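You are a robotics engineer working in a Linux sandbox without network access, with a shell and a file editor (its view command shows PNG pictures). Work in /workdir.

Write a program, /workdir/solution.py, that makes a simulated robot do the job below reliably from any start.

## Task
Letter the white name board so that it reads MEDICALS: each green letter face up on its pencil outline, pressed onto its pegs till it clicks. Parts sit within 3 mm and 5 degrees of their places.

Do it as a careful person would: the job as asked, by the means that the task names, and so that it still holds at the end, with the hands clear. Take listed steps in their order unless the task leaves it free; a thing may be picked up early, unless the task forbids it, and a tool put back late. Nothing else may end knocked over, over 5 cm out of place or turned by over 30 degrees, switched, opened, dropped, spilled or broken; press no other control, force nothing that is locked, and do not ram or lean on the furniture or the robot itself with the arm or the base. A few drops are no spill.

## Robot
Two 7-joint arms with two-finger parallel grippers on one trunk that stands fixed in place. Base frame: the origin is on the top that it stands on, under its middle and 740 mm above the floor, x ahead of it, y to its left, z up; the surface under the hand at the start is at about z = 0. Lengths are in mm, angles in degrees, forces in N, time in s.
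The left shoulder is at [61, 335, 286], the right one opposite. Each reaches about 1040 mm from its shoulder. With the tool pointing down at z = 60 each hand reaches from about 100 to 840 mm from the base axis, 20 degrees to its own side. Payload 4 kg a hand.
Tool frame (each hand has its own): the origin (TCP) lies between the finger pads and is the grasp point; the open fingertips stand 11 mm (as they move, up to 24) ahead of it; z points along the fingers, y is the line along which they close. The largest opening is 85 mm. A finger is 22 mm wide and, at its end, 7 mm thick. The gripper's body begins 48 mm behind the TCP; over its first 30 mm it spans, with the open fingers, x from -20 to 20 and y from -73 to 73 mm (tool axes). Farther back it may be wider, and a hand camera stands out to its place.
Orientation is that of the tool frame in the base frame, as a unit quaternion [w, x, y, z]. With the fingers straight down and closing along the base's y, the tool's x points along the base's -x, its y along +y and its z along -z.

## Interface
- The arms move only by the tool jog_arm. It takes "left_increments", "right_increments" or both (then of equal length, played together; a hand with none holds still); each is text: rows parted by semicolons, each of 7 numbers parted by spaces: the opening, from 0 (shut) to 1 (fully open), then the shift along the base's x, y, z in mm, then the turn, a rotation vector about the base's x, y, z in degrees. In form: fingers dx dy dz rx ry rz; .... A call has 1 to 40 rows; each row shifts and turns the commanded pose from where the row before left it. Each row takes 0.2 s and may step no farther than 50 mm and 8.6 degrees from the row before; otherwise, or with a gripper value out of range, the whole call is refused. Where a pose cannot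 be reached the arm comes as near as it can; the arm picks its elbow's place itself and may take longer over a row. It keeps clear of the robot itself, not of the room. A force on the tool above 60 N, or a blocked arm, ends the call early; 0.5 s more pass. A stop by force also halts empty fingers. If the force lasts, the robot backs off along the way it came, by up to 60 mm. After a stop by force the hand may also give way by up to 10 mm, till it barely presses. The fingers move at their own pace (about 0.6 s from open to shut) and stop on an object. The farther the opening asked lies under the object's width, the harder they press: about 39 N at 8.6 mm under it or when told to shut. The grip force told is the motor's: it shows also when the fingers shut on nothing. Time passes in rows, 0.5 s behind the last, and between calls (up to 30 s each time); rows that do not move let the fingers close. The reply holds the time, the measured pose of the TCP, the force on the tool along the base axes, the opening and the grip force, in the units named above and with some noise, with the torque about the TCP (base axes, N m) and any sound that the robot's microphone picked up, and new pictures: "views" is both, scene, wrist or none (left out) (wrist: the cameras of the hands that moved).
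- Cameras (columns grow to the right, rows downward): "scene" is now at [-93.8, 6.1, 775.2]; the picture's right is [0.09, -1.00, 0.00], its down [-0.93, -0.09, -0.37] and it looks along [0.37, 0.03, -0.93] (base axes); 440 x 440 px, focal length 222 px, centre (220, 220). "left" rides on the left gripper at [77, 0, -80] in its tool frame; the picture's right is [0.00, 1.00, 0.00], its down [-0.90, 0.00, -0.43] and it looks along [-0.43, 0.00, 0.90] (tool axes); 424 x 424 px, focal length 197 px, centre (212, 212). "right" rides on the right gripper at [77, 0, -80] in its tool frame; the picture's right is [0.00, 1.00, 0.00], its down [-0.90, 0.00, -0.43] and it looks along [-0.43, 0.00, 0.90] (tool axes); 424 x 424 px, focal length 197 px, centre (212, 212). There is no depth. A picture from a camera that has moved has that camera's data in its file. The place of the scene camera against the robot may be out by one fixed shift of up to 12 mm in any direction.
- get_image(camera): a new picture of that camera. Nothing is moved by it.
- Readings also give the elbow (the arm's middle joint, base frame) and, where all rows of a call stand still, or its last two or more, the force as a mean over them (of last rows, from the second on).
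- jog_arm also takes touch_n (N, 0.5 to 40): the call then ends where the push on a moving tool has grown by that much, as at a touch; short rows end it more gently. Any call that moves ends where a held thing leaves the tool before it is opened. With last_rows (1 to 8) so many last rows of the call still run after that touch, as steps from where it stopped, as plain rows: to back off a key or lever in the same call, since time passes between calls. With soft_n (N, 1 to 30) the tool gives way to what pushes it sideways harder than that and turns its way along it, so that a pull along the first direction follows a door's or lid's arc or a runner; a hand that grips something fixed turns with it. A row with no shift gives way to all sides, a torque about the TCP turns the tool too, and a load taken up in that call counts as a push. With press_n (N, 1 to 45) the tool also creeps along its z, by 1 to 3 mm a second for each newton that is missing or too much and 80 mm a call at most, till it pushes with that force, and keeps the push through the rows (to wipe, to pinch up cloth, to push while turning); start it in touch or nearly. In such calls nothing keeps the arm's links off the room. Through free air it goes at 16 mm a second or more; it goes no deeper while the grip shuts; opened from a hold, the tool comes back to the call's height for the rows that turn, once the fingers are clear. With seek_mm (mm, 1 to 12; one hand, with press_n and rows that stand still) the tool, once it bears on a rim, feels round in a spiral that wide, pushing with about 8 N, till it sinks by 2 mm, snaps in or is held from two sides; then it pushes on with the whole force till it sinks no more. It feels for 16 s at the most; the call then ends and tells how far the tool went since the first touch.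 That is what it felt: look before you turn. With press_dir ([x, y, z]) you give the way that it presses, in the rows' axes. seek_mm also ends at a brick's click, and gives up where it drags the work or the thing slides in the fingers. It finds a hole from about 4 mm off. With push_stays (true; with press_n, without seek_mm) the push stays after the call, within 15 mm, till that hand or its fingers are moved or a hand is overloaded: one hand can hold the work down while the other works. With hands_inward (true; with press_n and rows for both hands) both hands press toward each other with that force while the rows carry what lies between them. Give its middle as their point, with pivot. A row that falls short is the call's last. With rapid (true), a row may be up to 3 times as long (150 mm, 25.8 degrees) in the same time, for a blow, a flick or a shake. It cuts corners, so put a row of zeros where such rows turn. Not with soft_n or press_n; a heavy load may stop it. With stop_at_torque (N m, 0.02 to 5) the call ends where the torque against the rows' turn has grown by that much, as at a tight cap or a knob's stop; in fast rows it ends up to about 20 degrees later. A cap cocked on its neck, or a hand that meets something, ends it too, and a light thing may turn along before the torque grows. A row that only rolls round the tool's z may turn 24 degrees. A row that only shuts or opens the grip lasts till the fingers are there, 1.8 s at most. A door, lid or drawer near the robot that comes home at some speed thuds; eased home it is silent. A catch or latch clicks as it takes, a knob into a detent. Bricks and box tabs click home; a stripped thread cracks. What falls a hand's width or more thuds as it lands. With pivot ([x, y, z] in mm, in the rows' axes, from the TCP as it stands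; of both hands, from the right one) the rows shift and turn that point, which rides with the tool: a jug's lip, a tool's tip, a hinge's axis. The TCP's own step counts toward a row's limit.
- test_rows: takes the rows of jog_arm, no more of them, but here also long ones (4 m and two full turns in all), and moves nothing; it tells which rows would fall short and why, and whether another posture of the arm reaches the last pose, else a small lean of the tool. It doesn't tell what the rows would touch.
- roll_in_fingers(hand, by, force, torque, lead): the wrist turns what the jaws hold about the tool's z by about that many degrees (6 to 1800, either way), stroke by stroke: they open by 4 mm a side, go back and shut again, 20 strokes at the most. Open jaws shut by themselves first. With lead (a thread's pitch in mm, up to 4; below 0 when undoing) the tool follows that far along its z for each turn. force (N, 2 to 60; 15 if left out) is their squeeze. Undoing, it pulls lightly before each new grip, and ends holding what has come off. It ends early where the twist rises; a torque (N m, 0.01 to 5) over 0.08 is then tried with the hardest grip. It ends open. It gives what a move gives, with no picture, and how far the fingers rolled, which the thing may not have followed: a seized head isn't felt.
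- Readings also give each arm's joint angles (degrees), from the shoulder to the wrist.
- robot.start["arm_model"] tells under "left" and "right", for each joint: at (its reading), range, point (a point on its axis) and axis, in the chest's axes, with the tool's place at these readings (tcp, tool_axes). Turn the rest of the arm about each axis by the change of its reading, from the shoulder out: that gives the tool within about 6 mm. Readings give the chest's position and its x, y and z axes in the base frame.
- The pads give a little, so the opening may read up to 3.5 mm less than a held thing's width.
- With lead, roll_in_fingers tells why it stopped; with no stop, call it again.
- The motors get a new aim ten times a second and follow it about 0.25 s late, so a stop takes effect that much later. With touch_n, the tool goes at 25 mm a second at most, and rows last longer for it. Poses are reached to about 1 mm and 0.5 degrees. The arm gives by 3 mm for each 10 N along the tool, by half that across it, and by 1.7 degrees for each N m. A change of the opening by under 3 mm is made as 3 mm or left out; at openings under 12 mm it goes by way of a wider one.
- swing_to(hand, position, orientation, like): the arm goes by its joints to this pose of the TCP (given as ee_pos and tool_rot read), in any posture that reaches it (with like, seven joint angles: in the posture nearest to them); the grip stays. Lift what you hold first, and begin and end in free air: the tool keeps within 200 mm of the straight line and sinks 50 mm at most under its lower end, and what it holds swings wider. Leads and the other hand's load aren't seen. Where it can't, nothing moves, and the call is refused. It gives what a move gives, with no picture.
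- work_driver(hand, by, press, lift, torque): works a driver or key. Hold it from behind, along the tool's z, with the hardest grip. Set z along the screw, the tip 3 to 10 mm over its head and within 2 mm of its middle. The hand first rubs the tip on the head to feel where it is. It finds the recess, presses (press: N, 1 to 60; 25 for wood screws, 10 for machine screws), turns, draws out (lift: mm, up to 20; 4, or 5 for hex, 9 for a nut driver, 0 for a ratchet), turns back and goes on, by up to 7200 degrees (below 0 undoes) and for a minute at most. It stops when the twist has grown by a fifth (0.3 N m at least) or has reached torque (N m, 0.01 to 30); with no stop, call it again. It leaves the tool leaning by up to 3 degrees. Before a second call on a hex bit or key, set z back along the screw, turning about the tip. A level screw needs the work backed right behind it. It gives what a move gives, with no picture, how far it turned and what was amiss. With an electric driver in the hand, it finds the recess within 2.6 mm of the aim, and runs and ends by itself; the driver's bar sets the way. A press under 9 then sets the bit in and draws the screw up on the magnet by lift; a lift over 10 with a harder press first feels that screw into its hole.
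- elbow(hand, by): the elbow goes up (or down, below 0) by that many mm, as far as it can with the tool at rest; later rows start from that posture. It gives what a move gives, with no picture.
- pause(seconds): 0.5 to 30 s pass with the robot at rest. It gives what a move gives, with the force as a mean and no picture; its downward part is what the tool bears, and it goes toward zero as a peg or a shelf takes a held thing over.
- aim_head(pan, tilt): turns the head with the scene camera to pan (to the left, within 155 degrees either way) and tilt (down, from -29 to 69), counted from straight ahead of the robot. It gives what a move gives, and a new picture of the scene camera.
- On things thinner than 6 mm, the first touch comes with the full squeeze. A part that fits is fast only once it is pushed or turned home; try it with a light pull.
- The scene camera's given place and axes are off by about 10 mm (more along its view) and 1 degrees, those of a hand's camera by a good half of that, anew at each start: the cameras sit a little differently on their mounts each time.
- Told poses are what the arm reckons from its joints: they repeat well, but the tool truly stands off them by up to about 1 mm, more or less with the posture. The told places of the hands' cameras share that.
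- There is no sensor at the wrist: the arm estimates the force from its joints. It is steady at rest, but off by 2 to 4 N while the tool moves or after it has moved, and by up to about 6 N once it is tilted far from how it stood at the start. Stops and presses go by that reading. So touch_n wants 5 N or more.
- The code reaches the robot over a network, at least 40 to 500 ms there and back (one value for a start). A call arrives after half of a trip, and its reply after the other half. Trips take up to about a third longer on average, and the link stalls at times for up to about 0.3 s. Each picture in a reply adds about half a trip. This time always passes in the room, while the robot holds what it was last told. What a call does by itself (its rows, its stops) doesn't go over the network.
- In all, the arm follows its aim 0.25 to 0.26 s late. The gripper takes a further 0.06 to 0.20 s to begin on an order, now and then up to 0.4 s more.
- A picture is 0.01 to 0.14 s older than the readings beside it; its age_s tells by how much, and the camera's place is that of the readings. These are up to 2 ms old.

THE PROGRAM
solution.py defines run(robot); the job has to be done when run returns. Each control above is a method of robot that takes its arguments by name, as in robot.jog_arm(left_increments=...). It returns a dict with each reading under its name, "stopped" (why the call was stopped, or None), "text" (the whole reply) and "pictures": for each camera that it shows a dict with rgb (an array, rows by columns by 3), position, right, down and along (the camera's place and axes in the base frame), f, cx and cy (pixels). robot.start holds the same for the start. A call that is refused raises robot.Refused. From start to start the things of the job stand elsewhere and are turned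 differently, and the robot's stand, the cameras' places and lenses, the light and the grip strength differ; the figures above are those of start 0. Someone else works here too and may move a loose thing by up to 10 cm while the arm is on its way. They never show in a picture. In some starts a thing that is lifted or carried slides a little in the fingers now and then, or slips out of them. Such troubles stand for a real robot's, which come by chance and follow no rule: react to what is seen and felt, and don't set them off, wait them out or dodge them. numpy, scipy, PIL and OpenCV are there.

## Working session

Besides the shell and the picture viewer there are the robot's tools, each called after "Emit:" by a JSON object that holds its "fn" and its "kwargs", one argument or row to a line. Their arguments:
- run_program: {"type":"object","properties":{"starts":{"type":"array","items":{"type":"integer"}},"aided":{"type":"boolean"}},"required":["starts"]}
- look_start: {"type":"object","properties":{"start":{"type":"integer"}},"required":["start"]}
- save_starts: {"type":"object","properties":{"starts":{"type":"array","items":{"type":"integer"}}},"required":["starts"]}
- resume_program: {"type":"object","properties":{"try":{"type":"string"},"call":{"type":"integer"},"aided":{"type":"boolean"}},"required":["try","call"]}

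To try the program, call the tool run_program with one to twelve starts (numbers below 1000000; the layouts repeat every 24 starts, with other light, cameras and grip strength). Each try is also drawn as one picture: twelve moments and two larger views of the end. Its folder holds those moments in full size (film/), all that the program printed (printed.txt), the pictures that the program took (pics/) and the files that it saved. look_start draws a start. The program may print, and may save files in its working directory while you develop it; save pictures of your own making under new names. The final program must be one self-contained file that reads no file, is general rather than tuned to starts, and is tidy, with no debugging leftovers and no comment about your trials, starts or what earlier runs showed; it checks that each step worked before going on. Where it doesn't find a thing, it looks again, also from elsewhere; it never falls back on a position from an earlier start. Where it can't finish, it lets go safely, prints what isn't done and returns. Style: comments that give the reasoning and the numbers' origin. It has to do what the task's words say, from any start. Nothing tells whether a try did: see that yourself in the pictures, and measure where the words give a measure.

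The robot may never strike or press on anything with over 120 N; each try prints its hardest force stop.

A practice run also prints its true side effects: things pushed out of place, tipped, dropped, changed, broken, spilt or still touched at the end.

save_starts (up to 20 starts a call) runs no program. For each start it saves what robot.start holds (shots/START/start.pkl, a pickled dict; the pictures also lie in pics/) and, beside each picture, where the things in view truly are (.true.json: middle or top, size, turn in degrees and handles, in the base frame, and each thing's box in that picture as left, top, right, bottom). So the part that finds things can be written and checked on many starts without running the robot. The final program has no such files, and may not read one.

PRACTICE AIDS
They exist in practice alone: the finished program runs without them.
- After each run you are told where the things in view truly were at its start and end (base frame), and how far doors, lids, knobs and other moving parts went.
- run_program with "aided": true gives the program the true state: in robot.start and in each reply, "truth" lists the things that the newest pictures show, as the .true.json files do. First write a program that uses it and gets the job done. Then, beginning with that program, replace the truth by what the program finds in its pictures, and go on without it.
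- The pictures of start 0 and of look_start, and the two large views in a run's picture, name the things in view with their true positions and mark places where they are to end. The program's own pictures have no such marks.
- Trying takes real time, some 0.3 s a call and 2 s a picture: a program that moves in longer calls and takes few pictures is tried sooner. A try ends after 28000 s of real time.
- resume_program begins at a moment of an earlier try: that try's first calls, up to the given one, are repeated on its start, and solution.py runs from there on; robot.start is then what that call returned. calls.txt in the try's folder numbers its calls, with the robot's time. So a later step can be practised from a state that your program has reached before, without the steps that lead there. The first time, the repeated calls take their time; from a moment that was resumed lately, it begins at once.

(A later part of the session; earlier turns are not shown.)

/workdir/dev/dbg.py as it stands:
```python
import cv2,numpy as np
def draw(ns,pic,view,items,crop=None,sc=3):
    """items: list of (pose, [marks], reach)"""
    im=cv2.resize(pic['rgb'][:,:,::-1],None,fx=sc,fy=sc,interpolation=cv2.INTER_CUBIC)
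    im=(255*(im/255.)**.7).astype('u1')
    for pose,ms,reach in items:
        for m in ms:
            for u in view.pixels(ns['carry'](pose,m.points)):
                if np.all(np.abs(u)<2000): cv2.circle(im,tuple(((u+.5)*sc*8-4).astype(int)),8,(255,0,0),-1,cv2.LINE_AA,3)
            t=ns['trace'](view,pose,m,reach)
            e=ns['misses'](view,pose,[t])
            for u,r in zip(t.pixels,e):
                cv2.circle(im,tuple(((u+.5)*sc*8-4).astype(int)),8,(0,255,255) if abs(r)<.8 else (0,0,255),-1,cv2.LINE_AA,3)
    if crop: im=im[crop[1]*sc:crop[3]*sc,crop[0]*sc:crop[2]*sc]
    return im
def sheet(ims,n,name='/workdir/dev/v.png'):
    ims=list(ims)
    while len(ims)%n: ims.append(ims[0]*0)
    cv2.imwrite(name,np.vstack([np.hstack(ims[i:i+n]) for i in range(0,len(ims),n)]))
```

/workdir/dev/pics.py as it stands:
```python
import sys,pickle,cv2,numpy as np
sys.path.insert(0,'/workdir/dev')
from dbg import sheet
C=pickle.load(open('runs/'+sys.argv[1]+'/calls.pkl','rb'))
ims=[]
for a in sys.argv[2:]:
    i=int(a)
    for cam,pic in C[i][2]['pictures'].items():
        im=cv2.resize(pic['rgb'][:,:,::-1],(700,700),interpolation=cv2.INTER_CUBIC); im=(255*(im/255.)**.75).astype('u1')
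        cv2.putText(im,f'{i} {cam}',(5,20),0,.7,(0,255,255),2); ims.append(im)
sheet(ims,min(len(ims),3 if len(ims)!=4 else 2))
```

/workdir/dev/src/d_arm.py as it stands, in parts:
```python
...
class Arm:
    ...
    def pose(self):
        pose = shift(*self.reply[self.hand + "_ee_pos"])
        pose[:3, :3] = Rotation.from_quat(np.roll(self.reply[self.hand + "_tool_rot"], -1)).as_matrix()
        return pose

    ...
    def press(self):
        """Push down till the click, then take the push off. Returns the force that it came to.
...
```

Emit:
{"fn": "run_program", "kwargs": {
  "starts": [0],
  "aided": true
}}

```text
start 0: the program ran to its end; ended at 1275 s after 581 calls; force stops 4, the hardest at 67 N; side effects: door name was pushed out of place; door shutter was pushed out of place; door leaflet was pushed out of place; door holder was pushed out of place; door bar was pushed out of place; picture: runs/010_start0/film.png
truly, at the start (base frame, mm): name board middle [206.0, -38.0, 13.0], turned -83.0 degrees; letter m middle [402.0, -133.0, 8.0], turned 145.0 degrees; letter e middle [546.0, -142.0, 8.0], turned -65.0 degrees; letter d middle [331.0, 397.0, 8.0], turned 163.0 degrees; letter i middle [349.0, -5.0, 7.0], turned 163.0 degrees; letter c middle [357.0, -275.0, 8.0], turned 60.0 degrees; letter a middle [453.0, -248.0, 8.0], turned -30.0 degrees; letter l middle [424.0, 125.0, 8.0], turned 94.0 degrees; letter s middle [509.0, 89.0, 8.0], turned -1.0 degrees; cross screwdriver middle [348.0, -405.0, 15.0], turned -180.0 degrees; steel parts dish middle [640.0, -20.0, 21.0], turned 90.0 degrees; spring clamp middle [670.0, 181.0, 12.0], turned -110.0 degrees; name slat middle [468.0, -540.0, 6.0], turned -90.0 degrees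; hours slat middle [406.0, -550.0, 6.0], turned -90.0 degrees; insulating tape middle [660.0, -190.0, 10.0], turned 90.0 degrees; door sign board middle [293.0, -590.0, 12.0], turned -90.0 degrees
truly, at the end (base frame, mm): name board middle [206.0, -40.0, 13.0], turned -84.0 degrees; letter m middle [168.0, 126.0, 26.0], turned -84.0 degrees; letter e middle [174.0, 69.0, 26.0], turned -84.0 degrees; letter d middle [180.0, 16.0, 26.0], turned -83.0 degrees; letter i middle [185.0, -37.0, 26.0], turned -83.0 degrees; letter c middle [189.0, -65.0, 26.0], turned -84.0 degrees; letter a middle [195.0, -118.0, 26.0], turned -84.0 degrees; letter l middle [200.0, -170.0, 26.0], turned -84.0 degrees; letter s middle [206.0, -216.0, 26.0], turned -84.0 degrees
wing_to {'hardest press of base, trunk or arm so far': '61 N'}
[544 t1178] read {}
   #545 swing_to {'hardest press of base, trunk or arm so far': '61 N'}
[546 t1180] read {}
   #547 swing_to {'hardest press of base, trunk or arm so far': '61 N'}
[548 t1183] read {}
[548 t1183] via right 5.0 0.06 0.3 [ 0. -6.  0.  0.  0.  6.  0.]
   #549 swing_to {'hardest press of base, trunk or arm so far': '61 N'}
   #550 swing_to {'hardest press of base, trunk or arm so far': '61 N'}
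[551 t1190] read {}
[551 t1190] via right 23.12 0.14 0.3 [20. -6.  0.  0.  0.  6.  0.]
   #552 swing_to {'hardest press of base, trunk or arm so far': '61 N'}
   #553 swing_to {'hardest press of base, trunk or arm so far': '61 N'}
[554 t1198] read {}
[554 t1198] via right 0.53 0.11 0.3 [  0. -12.   0.   0.   0.  12.   0.]
   #555 swing_to {'hardest press of base, trunk or arm so far': '61 N'}
   #556 swing_to {'hardest press of base, trunk or arm so far': '61 N'}
[557 t1203] read {}
   #558 swing_to {'hardest press of base, trunk or arm so far': '61 N'}
   #559 swing_to {'hardest press of base, trunk or arm so far': '61 N'}
[560 t1215] read {}
   #561 swing_to {'hardest press of base, trunk or arm so far': '61 N'}
   #562 swing_to {'hardest press of base, trunk or arm so far': '61 N'}
[563 t1225] read {}
   #564 swing_to {'hardest press of base, trunk or arm so far': '61 N'}
   #565 swing_to {'hardest press of base, trunk or arm so far': '61 N'}
[566 t1235] read {}
[566 t1235] via left 1.07 0.16 0.3 [  0. -12.   0.  20.   0.  -8.   0.]
   #567 swing_to {'hardest press of base, trunk or arm so far': '61 N'}
   #568 swing_to {'hardest press of base, trunk or arm so far': '61 N'}
[569 t1239] read {}
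   #570 swing_to {'hardest press of base, trunk or arm so far': '61 N'}
[571 t1244] read {}
   #572 swing_to {'hardest press of base, trunk or arm so far': '61 N'}
[572 t1248] via right 11.58 0.06 0.3 [ 0. -6.  0.  0.  0.  6.  0.]
   #573 swing_to {'hardest press of base, trunk or arm so far': '61 N'}
   #574 swing_to {'hardest press of base, trunk or arm so far': '61 N'}
[575 t1258] read {}
[575 t1258] via right 4.51 0.11 0.3 [  0. -12.   0.   0.   0.  12.   0.]
   #576 swing_to {'hardest press of base, trunk or arm so far': '61 N'}
   #577 swing_to {'hardest press of base, trunk or arm so far': '61 N'}
[578 t1264] read {}
   #579 swing_to {'hardest press of base, trunk or arm so far': '61 N'}
[580 t1269] read {}
   #581 swing_to {'hardest press of base, trunk or arm so far': '61 N'}
Not done: I
```

```bash
cd /workdir; cat > dev/pr.sh <<'EOF'
#!/bin/bash
grep -v "^   #[0-9]* [a-z_]* {'hardest press[^,]*, trunk[^,]*}$" runs/$1/printed.txt | grep -v "   press\|\] board\|read {}" | sed "s/; the commanded pose.*//" | cut -c1-${2:-190}
EOF
chmod +x dev/pr.sh; dev/pr.sh 010_start0 | sed -n 28,190p
```

```text
[57 t122] PLAN A right 1.35 Grip(x=-9, y=0, heading=180, width=54, pressing=0) True tilt -10
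[60 t129] read {'A': ([452.2, -248.6, 0.0], 0)}
[60 t129] hover A [-0.14 -0.51  0.    0.    0.    0.06]
[62 t135] grip A 54.0 54
[65 t142] hand A 0.97 [-1.8  -0.43  0.69  0.23 -0.57  0.5 ]
[65 t142] miss A [  0.23   1.16 -43.09   0.55   0.05   0.54]
[67 t145] hand A 0.97 [ 0.35  0.09  0.34 -0.18  0.06 -0.08]
[67 t145] miss A [ 0.08 -0.25 -0.19 -0.23  0.02 -0.1 ]
[70 t149] touch A [ 0.22  0.45  5.89  0.23 -0.02  0.1 ] 1.5
   #71 jog_arm {'stopped': 'stopped in row 2 (right hand): it sank and bears again, or is held from two sides
[71 t153] seek A [-1.28 -1.15  0.19 -0.58 -0.07  0.18] 4.3 t: 153.1
   #74 jog_arm {'heard': 'snap'}
[76 t158] SEATED A True 0.97 [ 1.57 -0.16 -1.07 -0.1  -0.62 -0.02] force 38.4
[79 t161] verify A True 0.9781021897810219 [0.04 0.05 0.55 0.13 0.29 0.05]
[79 t161] PLAN I right 3.27 Grip(x=0, y=0, heading=0, width=54, pressing=inf) False tilt 60
[82 t166] read {'I': ([355.8, -6.1, 6.5], 90)}
[82 t166] hover I [-1.1   1.6   0.   -0.    0.    1.16]
[84 t172] grip I 54.0 54
[85 t173] spot [500.   0.   0.] 59.99999999999997
[85 t173] via right 55.88 0.23 0.3 [  0. -24.   0.   0.   0.  24.   0.]
[88 t181] hand I 0.96 [-2.57  0.04  4.4  -0.34  0.34  0.77]
[91 t188] down [ 0.2   0.55 -2.45  0.13 -0.29 -0.19]
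[93 t191] PLAN I right 0.0 Grip(x=0, y=0, heading=0, width=54, pressing=0) True tilt 0
[93 t191] via right 35.33 0.21 0.3 [  0. -24.   0.  20.   0.   4.   0.]
[97 t200] read {'I': ([499.0, -1.6, 0.0], 0), 'S': ([508.8, 88.7, 0.0], 0), 'L': ([423.8, 125.4, 0.0], 0)}
[97 t200] hover I [-1.01 -1.64  0.    0.    0.    0.57]
[99 t206] grip I 54.0 54
[102 t210] hand I 0.86 [-1.26  0.2   1.57 -0.17 -0.48  0.46]
[102 t210] miss I [ -0.13   1.03 -42.36   0.41   0.17   0.47]
[104 t213] hand I 1.0 [-0.34 -0.33  0.58 -0.34 -0.33 -0.5 ]
[104 t213] miss I [ 0.28  0.2   0.4   0.56  0.35 -0.32]
[107 t217] touch I [-0.08  0.3   5.5  -0.1   0.16 -0.16] 3.4
   #108 jog_arm {'stopped': 'stopped in row 2 (right hand): it sank and bears again, or is held from two sides
[108 t221] seek I [-1.38 -1.5  -1.6  -0.07 -0.32 -0.  ] 2.1 t: 221.2
[110 t222] SEATED I True 1.0 [-1.91 -0.02 -2.04 -0.04  0.51 -0.59] force 38.9
[113 t226] verify I True 1.0 [-0.2  -0.75  0.56 -3.22  1.53 -1.43]
[120 t244] calibrated left [ 1.74  0.03 -7.71  0.52  0.15  0.04] [203.54 -37.22  18.     0.     0.   -83.48] 0.27751779964761525
[120 t244] PLAN S left 1.14 Grip(x=0, y=0, heading=0, width=54, pressing=0) True tilt 0
[123 t252] read {'S': ([508.8, 89.5, 0.0], 0)}
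[123 t252] hover S [-0.02  0.77  0.    0.    0.    0.05]
[125 t258] grip S 53.3 54
[128 t262] hand S 0.83 [-0.3  -0.57 -0.29 -0.41 -0.34 -0.3 ]
[128 t262] miss S [ -0.08   0.25 -44.04  -0.19  -0.28  -0.23]
[130 t265] hand S 0.88 [ 0.12  0.4  -0.1   0.01  0.05  0.08]
[130 t265] miss S [ 0.31  0.03  0.18  0.21 -0.09  0.33]
[133 t270] touch S [-0.31  0.17  1.12 -0.05  0.1  -0.33] 1.7
   #139 jog_arm {'heard': 'snap'}
[141 t280] SEATED S True 0.84 [-0.18 -0.    0.11 -0.14  0.49 -0.14] force 38.8
[144 t283] verify S True 0.9795918367346939 [-0.   -0.06  0.85  0.25  0.56 -0.04]
[144 t283] PLAN L left 1.14 Grip(x=-9, y=0, heading=0, width=54, pressing=0) True tilt 0
[147 t292] read {'L': ([424.1, 125.2, 0.0], 0)}
[147 t292] hover L [ 0.31 -0.16  0.    0.    0.    0.38]
[149 t298] grip L 54.0 54
[152 t307] hand L 0.86 [-3.23 -0.08  0.88  0.03 -0.99 -1.17]
[152 t307] miss L [  0.26  -2.48 -43.12  -0.84  -0.1   -1.26]
[154 t310] hand L 0.86 [ 0.3  -0.51 -0.19  0.06  0.6  -0.29]
[154 t310] miss L [-0.08  0.09  0.31  0.69  0.03 -0.6 ]
[157 t314] touch L [ 0.18 -0.29  6.09 -0.2  -0.01  0.11] 1.8
   #158 jog_arm {'stopped': 'stopped in row 2 (left hand): it sank and bears again, or is held from two sides
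[158 t319] seek L [-0.32  3.51 -0.01 -0.14  0.4   0.19] 3.9 t: 318.9
   #163 jog_arm {'heard': 'snap'}
[165 t327] SEATED L True 0.83 [-0.95 -0.25 -0.74 -0.06  0.4   0.06] force 38.3
[168 t330] verify L True 0.9908256880733946 [-0.12  0.23  0.31  0.37  0.89  0.04]
[171 t337] read {'D': ([330.6, 397.5, 0.0], 0)}
[171 t337] PLAN D left 1.55 Grip(x=-7, y=0, heading=0, width=54, pressing=0) True tilt 0
[171 t337] via left 4.0 0.45 0.89 [ 20.   0.   0. -20.   0.  20.   0.]
[175 t347] read {'D': ([331.4, 397.3, 0.0], 0)}
[175 t347] hover D [ 0.84 -0.21  0.    0.    0.   -0.34]
[177 t353] grip D 54.0 54
[180 t363] hand D 0.84 [-1.42 -0.45  1.04  0.   -1.44 -0.19]
[180 t363] miss D [  0.27  -1.27 -42.46  -1.56  -0.46  -0.16]
[182 t366] hand D 0.88 [-0.19  0.06  0.06 -0.23 -0.42 -0.02]
[182 t366] miss D [-0.16 -0.45  0.41 -0.13 -0.24 -0.29]
[185 t371] touch D [-0.14  0.95 -0.21  0.14  0.24  0.2 ] 2.7
   #189 jog_arm {'heard': 'snap'}
[191 t378] SEATED D True 0.9 [-1.32  0.02 -1.21 -0.29  1.4   0.31] force 38.6
[194 t381] verify D True 0.9781021897810219 [-0.01  0.02 -0.06  0.06  0.13  0.23]
[198 t390] read {'E': ([545.8, -141.9, 0.0], 0)}
[198 t390] PLAN E right 0.27 Grip(x=-2, y=0, heading=180, width=54, pressing=0) True tilt 0
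[201 t397] read {'E': ([545.7, -142.2, 0.0], 0)}
[201 t397] hover E [-0.08 -0.27  0.    0.    0.    0.07]
[203 t403] grip E 54.0 54
[206 t409] hand E 0.78 [-1.92 -0.05  1.48  0.38 -0.8  -0.04]
[206 t409] miss E [ -0.39   0.07 -42.65   0.97  -0.19   0.04]
[208 t412] hand E 0.85 [ 0.14 -0.37 -0.23 -0.25  0.38 -0.06]
[208 t412] miss E [ 0.11  0.87  0.23 -0.38  0.42  0.  ]
[211 t416] touch E [ 0.09  0.13  5.77 -0.14  0.04  0.  ] 3.2
   #212 jog_arm {'stopped': 'stopped in row 2 (right hand): it sank and bears again, or is held from two sides
[212 t420] seek E [-1.11 -3.17 -0.13 -0.36 -0.38  0.16] 2.2 t: 420.1
   #216 jog_arm {'heard': 'snap'}
[218 t427] SEATED E True 0.88 [ 1.22 -0.06 -1.12  0.08 -0.62  0.01] force 38.6
[221 t430] verify E True 0.9212121212121213 [ 0.08 -0.29 -0.62  0.56  0.02 -0.1 ]
[224 t434] inspect M 0.82 [ 0.21 -0.02 -0.13 -0.27 -0.66  0.22]
[224 t434] inspect E 0.98 [ 0.1   0.06 -0.61  0.94 -0.42 -0.24]
[224 t434] inspect D 0.96 [-0.04 -0.73 -0.62 -0.64  0.21  0.32]
[224 t434] inspect I 0.99 [ 0.2   0.37  1.23 -1.89  0.52 -1.21]
[226 t436] inspect C 0.99 [ 0.28 -0.11  0.68 -0.24 -0.48 -0.03]
[226 t436] inspect A 0.96 [-0.24  1.14  0.52  3.58  3.26 -1.14]
[226 t436] inspect L 0.98 [ 1.18  2.07  3.76  0.97  1.19 -0.92]
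[226 t436] inspect S 0.92 [ 0.17  0.45  0.86  0.01 -0.3  -0.16]
[228 t437] read {'L': ([199.6, -168.0, 20.2], 0)}
[234 t453] face touch L [-0.18  0.2   0.13 -0.02 -0.   -0.14] 3.3
   #246 jog_arm {'stopped': 'stopped in row 6 (left hand): the held thing left the tool
[249 t473] verify L True 0.963302752293578 [-0.18  0.46  0.18  0.48  1.25  0.07]
[251 t476] inspect M 0.93 [ 0.28 -0.3   1.01  0.24 -0.09 -0.1 ]
[251 t476] inspect E 0.98 [ 0.05  0.33 -0.04 -0.17 -0.09  0.09]
[251 t476] inspect D 0.97 [0.03 0.04 0.31 0.75 0.52 0.93]
[251 t476] inspect I 0.99 [ 1.35  0.27 -0.65  2.62 -6.04 -1.56]
[253 t478] inspect C 0.97 [ 0.15 -1.26  1.78 -0.1   0.43  0.2 ]
[253 t478] inspect A 0.96 [ 0.   -0.    0.58  0.15  0.02  0.12]
[253 t478] inspect L 1.0 [ 0.03  0.08  0.56  0.26  0.15 -0.16]
[253 t478] inspect S 0.97 [-0.07  0.27  0.64  1.43  0.25 -0.57]
[255 t480] read {'I': ([181.8, -22.8, 18.6], 2)}
[260 t489] face touch I [-0.05  0.45 -0.    0.09 -0.15 -0.13] 3.2
   #269 jog_arm {'stopped': 'stopped in row 5 (left hand): the held thing left the tool
[272 t505] verify I True 1.0 [ 0.66  0.64  0.88  3.36 -3.33 -2.61]
[272 t505] PLAN I left 0.03 Grip(x=0, y=0, heading=0, width=54, pressing=0) True tilt 0
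[275 t508] read {'I': ([181.9, -23.4, 19.5], 4)}
[275 t508] hover I [-1.06 -0.03  0.66  0.39  5.09  3.2 ]
[278 t514] grip I 54.0 54
   #280 swing_to {'heard': 'pop'}
[281 t517] hand I 0.72 [-10.08   2.45   5.55  -9.69  17.68 -12.36]
[281 t517] miss I [ -2.37 -20.18 -43.73  19.03  -7.29 -12.52]
[283 t522] hand I 0.85 [  8.83  -2.94  -2.52  11.89 -16.41  13.1 ]
[283 t522] miss I [  4.94  18.16 -41.81 -17.31   9.17  13.67]
[285 t525] hand I 0.79 [-11.42  -0.82   1.79   3.63 -22.94   0.55]
[285 t525] miss I [  1.16   2.7  -39.82 -22.91   0.63   1.56]
[287 t531] hand I 0.9 [ 2.08 -2.16  0.77 -0.22  0.02  0.19]
[287 t531] miss I [ -2.5    2.36 -44.01  -0.13   0.05   0.43]
[289 t534] hand I 0.94 [ 0.26  0.12 -0.37 -0.04  0.16 -0.11]
[289 t534] miss I [ 0.44 -0.09 -0.29  0.45 -0.16  0.07]
[292 t539] touch I [ 0.46 -0.81 -1.61  0.11  0.27 -0.19] 1.0
[299 t548] SEATED I False 0.96 [ 5.34 -0.56  7.37  0.4  -0.31 -0.01] force 38.7
[302 t551] verify I False 0.2875 [  0.83  -4.64  -4.33   1.54  -0.7  -15.87]
[302 t551] via left 9.27 0.0 0.3 [0. 0. 0. 0. 0. 0. 0.]
[306 t563] via right 12.0 0.23 0.74 [  0. -24.   0.   0.   0.  24.   0.]
[315 t580] via right 7.65 0.21 0.31 [ 20. -12.   0.  20.   0.  -8.   0.]
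[351 t652] via right 9.98 0.17 0.3 [ 20. -12.   0.   0.   0.  12.   0.]
[364 t686] via right 2.05 0.22 0.49 [-20. -12.   0.  20.   0.  -8.   0.]
[367 t692] via right 2.05 0.22 0.49 [-20. -12.   0.  20.   0.  -8.   0.]
[371 t702] via left 9.61 0.47 0.41 [ 20. -24.   0.  20.   0.   4.   0.]
   #373 swing_to {'stopped': 'stopped (left hand): the arm was blocked (forearm on something outside)
Trouble: the left arm was stopped on its way
   #374 swing_to {'stopped': 'stopped (left hand): the arm was blocked (forearm on something outside)
   POSTURE [-34.7   9.5   3.2 128.4 -11.   42.8  72.3] [-38.54  15.45   0.   127.15  11.15  50.3   27.  ]
Trouble: the left arm was stopped on its way
[374 t708] via left 1.69 0.16 0.3 [  0. -12.   0.  20.   0.  -8.   0.]
[376 t714] via right 11.85 0.14 0.34 [20. -6.  0.  0.  0.  6.  0.]
[379 t724] via right 11.37 0.28 0.34 [ 20. -12.   0.  20.   0.  -8.   0.]
[382 t731] via right 12.0 1.38 0.74 [ 20. -24.   0. -20.   0.  44.   0.]
[383 t735] via right 1.78 0.13 0.74 [20.  0.  0.  0.  0.  0.  0.]
[392 t743] via right 21.49 0.25 0.3 [ 20. -24.   0.  20.   0.   4.   0.]
[405 t778] via right 5.92 0.35 0.49 [-20. -12.   0.  20.   0.  -8.   0.]
[408 t783] via right 5.92 0.31 0.89 [-20.  -6.   0.  20.   0. -14.   0.]
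[413 t800] via right 18.63 0.13 0.3 [-20.   0.   0.   0.   0.   0.   0.]
[416 t809] via right 18.47 0.13 0.3 [-20.   0.   0.   0.   0.   0.   0.]
[418 t819] via left 9.61 0.21 0.3 [  0. -24.   0.  20.   0.   4.   0.]
   #420 swing_to {'stopped': 'stopped (left hand): the force on the tool passed its limit at 60 N (the readings are from after the stop)
   POSTURE [-22.7  -3.6   2.3 120.6  15.3  56.1  78.9] [-39.96  16.9    0.   124.82  21.53  29.   118.52]
Trouble: the left arm was stopped on its way
[463 t944] via right 1.07 0.21 0.62 [ 20. -12.   0.  20.   0.  -8.   0.]
[466 t950] via right 1.07 0.21 0.62 [ 20. -12.   0.  20.   0.  -8.   0.]
[470 t964] via left 9.61 0.21 0.3 [ 20. -12.   0.  20.   0.  -8.   0.]
```

View /workdir/runs/010_start0/film.png

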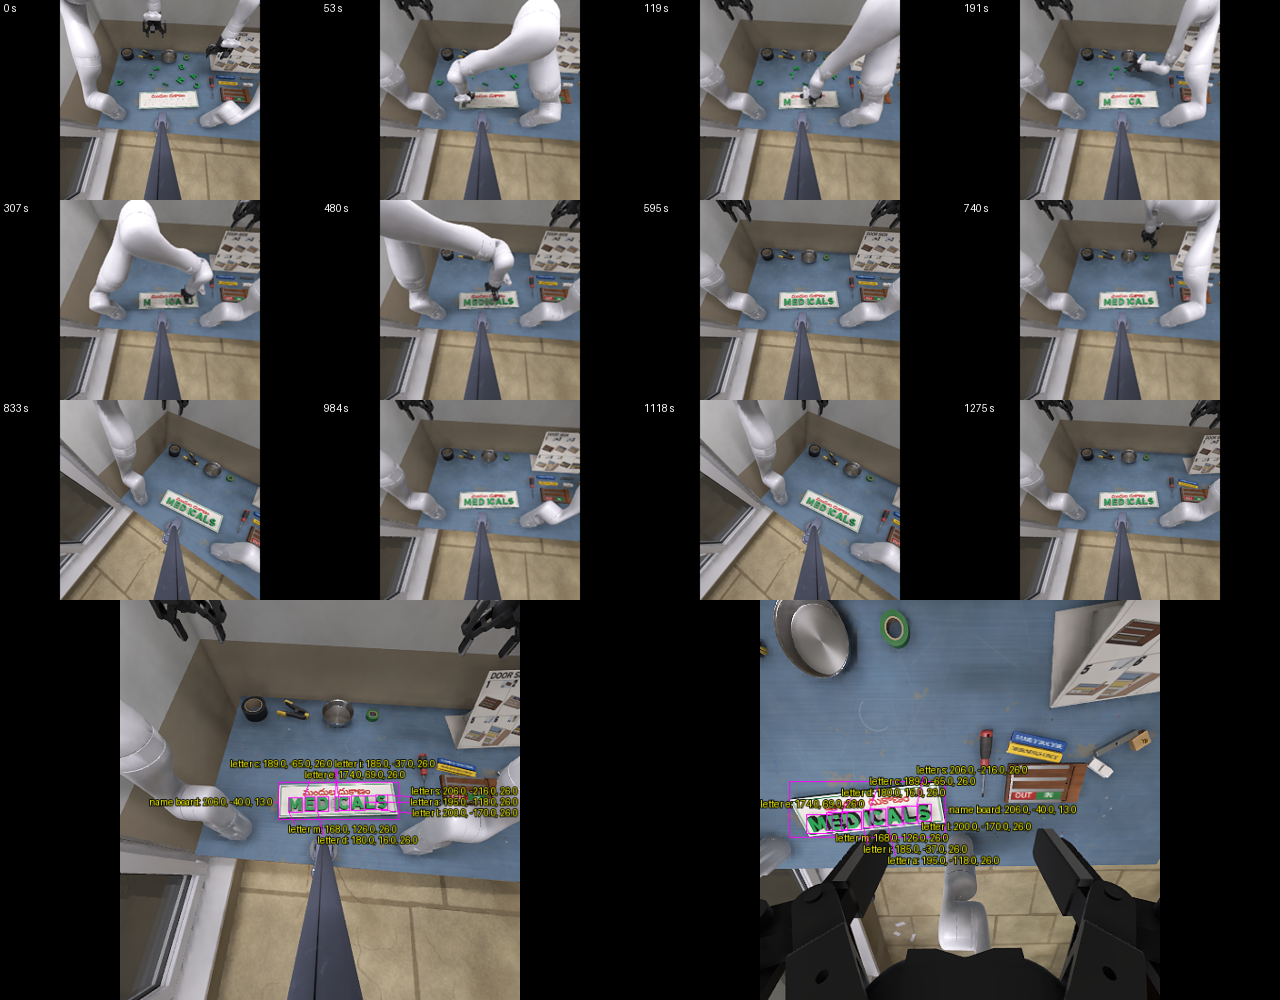

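```bash
cd /workdir; dev/pr.sh 010_start0 | grep -n "stopped\|Trouble" | sed -n 8,40p; python3 dev/pics.py 010_start0 275 281 283 285 289 299;  python3 - <<'EOF'
import pickle
C=pickle.load(open('/workdir/runs/010_start0/calls.pkl','rb'))
for i in range(275,303): print(i,C[i][0],[(t['centre'],t['yaw'],t['tilt']) for t in (C[i][2].get('truth') or []) if t['name'] in('letter i','name board')],C[i][2].get('left_ee_pos'),C[i][2].get('left_contact_force'),C[i][2].get('left_grip_width'))
for i,(n,kw,r) in enumerate(C):
    if i>300 and isinstance(r,dict) and r.get('stopped'): h=kw.get('hand','left'); print(i,n,h,kw.get('position'),r[h+'_ee_pos'],r[h+'_joint angles'])
EOF
```

```text
170:Trouble: the left arm was stopped on its way
171:   #374 swing_to {'stopped': 'stopped (left hand): the arm was blocked (forearm on something outside)
173:Trouble: the left arm was stopped on its way
185:   #420 swing_to {'stopped': 'stopped (left hand): the force on the tool passed its limit at 60 N (the readings are from after the stop)
187:Trouble: the left arm was stopped on its way
191:   #472 swing_to {'stopped': 'stopped (left hand): the force on the tool passed its limit at 63 N (the readings are from after the stop)
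193:Trouble: the left arm was stopped on its way
194:   #473 swing_to {'stopped': 'stopped (left hand): the force on the tool passed its limit at 67 N (the readings are from after the stop)
196:Trouble: the left arm was stopped on its way
207:   #517 swing_to {'stopped': 'stopped (left hand): the force on the tool passed its limit at 60 N (the readings are from after the stop)
209:Trouble: the left arm was stopped on its way
275 get_image [([204.0, -39.0, 13.0], -83.0, 0), ([182.0, -25.0, 26.0], -84.0, 0)] None None None
276 jog_arm [([204.0, -39.0, 13.0], -83.0, 0), ([182.0, -25.0, 26.0], -84.0, 0)] [183.1, -25.5, 107.8] [-0.4, 2.0, 2.5] 65.3
277 jog_arm [([204.0, -39.0, 13.0], -83.0, 0), ([182.0, -25.0, 26.0], -84.0, 0)] [183.1, -25.1, 46.9] [-0.5, 0.8, 1.7] 65.3
278 jog_arm [([204.0, -39.0, 13.0], -83.0, 0), ([182.0, -25.0, 26.0], -84.0, 0)] [182.8, -25.3, 47.3] [-0.6, 0.9, 1.5] 54.0
279 jog_arm [([204.0, -38.0, 60.0], -83.0, 1), ([182.0, -24.0, 74.0], -84.0, 1)] [182.7, -24.6, 94.9] [0.2, 1.3, -9.3] 54.0
280 swing_to [([206.0, -40.0, 13.0], -84.0, 0), ([183.0, -25.0, 79.0], -84.0, 4)] [182.6, -24.2, 100.4] [0.0, 0.7, 0.7] 54.0
281 get_image [([206.0, -40.0, 13.0], -84.0, 0), ([183.0, -25.0, 79.0], -84.0, 4)] None None None
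282 swing_to [([206.0, -40.0, 13.0], -84.0, 0), ([184.0, -39.0, 81.0], -96.0, 17)] [180.3, -44.8, 101.0] [-1.5, 0.6, 2.0] 54.0
283 get_image [([206.0, -40.0, 13.0], -84.0, 0), ([184.0, -39.0, 81.0], -96.0, 17)] None None None
284 swing_to [([206.0, -40.0, 13.0], -84.0, 0), ([185.0, -28.0, 82.0], -83.0, 2)] [185.4, -26.8, 103.4] [0.3, 0.6, 1.1] 54.0
285 get_image [([206.0, -40.0, 13.0], -84.0, 0), ([185.0, -28.0, 82.0], -83.0, 2)] None None None
286 swing_to [([206.0, -40.0, 13.0], -84.0, 0), ([186.0, -33.0, 88.0], -81.0, 25)] [186.3, -24.4, 107.5] [0.4, 1.5, 0.4] 54.0
287 get_image [([206.0, -40.0, 13.0], -84.0, 0), ([186.0, -33.0, 88.0], -81.0, 25)] None None None
288 jog_arm [([206.0, -40.0, 13.0], -84.0, 0), ([183.0, -31.0, 44.0], -81.0, 25)] [183.6, -21.8, 63.3] [2.3, 1.0, 0.6] 54.0
289 get_image [([206.0, -40.0, 13.0], -84.0, 0), ([183.0, -31.0, 44.0], -81.0, 25)] None None None
290 jog_arm [([206.0, -40.0, 13.0], -84.0, 0), ([184.0, -31.0, 44.0], -81.0, 25)] [184.6, -22.0, 63.4] [1.7, 1.1, 0.6] 54.0
291 jog_arm [([206.0, -40.0, 13.0], -84.0, 0), ([184.0, -31.0, 44.0], -81.0, 25)] [184.4, -21.9, 63.3] [1.8, 1.2, 0.6] 54.0
292 jog_arm [([206.0, -40.0, 13.0], -84.0, 0), ([184.0, -32.0, 32.0], -81.0, 25)] [184.5, -22.7, 51.4] [1.4, -0.7, 1.0] 54.0
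293 jog_arm [([206.0, -40.0, 13.0], -84.0, 0), ([184.0, -32.0, 31.0], -81.0, 25)] [184.9, -23.1, 50.1] [1.9, -2.4, 2.4] 54.0
294 jog_arm [([206.0, -40.0, 13.0], -84.0, 0), ([184.0, -32.0, 30.0], -81.0, 25)] [184.8, -23.6, 49.2] [1.2, -1.7, 4.6] 54.0
295 jog_arm [([206.0, -40.0, 13.0], -84.0, 0), ([184.0, -32.0, 30.0], -81.0, 25)] [184.7, -23.6, 49.1] [0.6, -0.1, 9.4] 54.0
296 jog_arm [([206.0, -40.0, 13.0], -84.0, 0), ([184.0, -32.0, 30.0], -81.0, 25)] [184.7, -23.6, 49.0] [-0.9, 0.8, 14.3] 54.0
297 jog_arm [([206.0, -40.0, 13.0], -84.0, 0), ([184.0, -33.0, 29.0], -81.0, 25)] [184.3, -23.8, 48.2] [-1.3, 1.5, 17.9] 54.5
298 jog_arm [([206.0, -40.0, 13.0], -84.0, 0), ([184.0, -33.0, 29.0], -81.0, 25)] [184.3, -23.7, 48.2] [0.9, -0.5, 1.0] 54.5
299 get_image [([206.0, -40.0, 13.0], -84.0, 0), ([184.0, -33.0, 29.0], -81.0, 25)] None None None
300 jog_arm [([206.0, -40.0, 13.0], -84.0, 0), ([185.0, -37.0, 26.0], -83.0, 0)] [184.1, -24.3, 48.3] [0.9, 0.6, 0.3] 61.2
301 jog_arm [([206.0, -40.0, 13.0], -84.0, 0), ([185.0, -37.0, 26.0], -83.0, 0)] [184.2, -24.4, 94.9] [0.8, 0.3, 0.8] 61.2
302 get_image [([206.0, -40.0, 13.0], -84.0, 0), ([185.0, -37.0, 26.0], -83.0, 0)] None None None
373 swing_to left [319.5754352991062, 510.20073475346237, 158.90631937689383] [330.2, 468.4, 168.4] [-37.1, 9.0, 0.8, 127.8, -16.0, 41.1, 83.7]
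374 swing_to left [217.06291594617755, 514.0253237311894, 142.88970830600482] [305.3, 470.2, 160.2] [-34.7, 9.5, 3.2, 128.4, -11.0, 42.8, 72.3]
420 swing_to left [312.26986618810565, 613.2625820278072, 142.88970830600482] [299.7, 515.1, 263.7] [-22.7, -3.6, 2.3, 120.6, 15.3, 56.1, 78.9]
472 swing_to left [292.42658487391554, 523.0367472279177, 155.75] [309.8, 488.7, 146.4] [-23.3, 13.6, 1.9, 126.6, 10.6, 41.6, -125.4]
473 swing_to left [206.06552699565563, 547.0174905827552, 142.88970830600482] [282.5, 480.4, 144.7] [-18.0, 7.9, 2.9, 136.5, 21.1, 33.7, -117.6]
517 swing_to left [312.26986618810565, 613.2625820278072, 142.88970830600482] [300.1, 514.8, 265.5] [-22.2, -3.3, 1.9, 120.1, 16.0, 57.0, 76.4]
```

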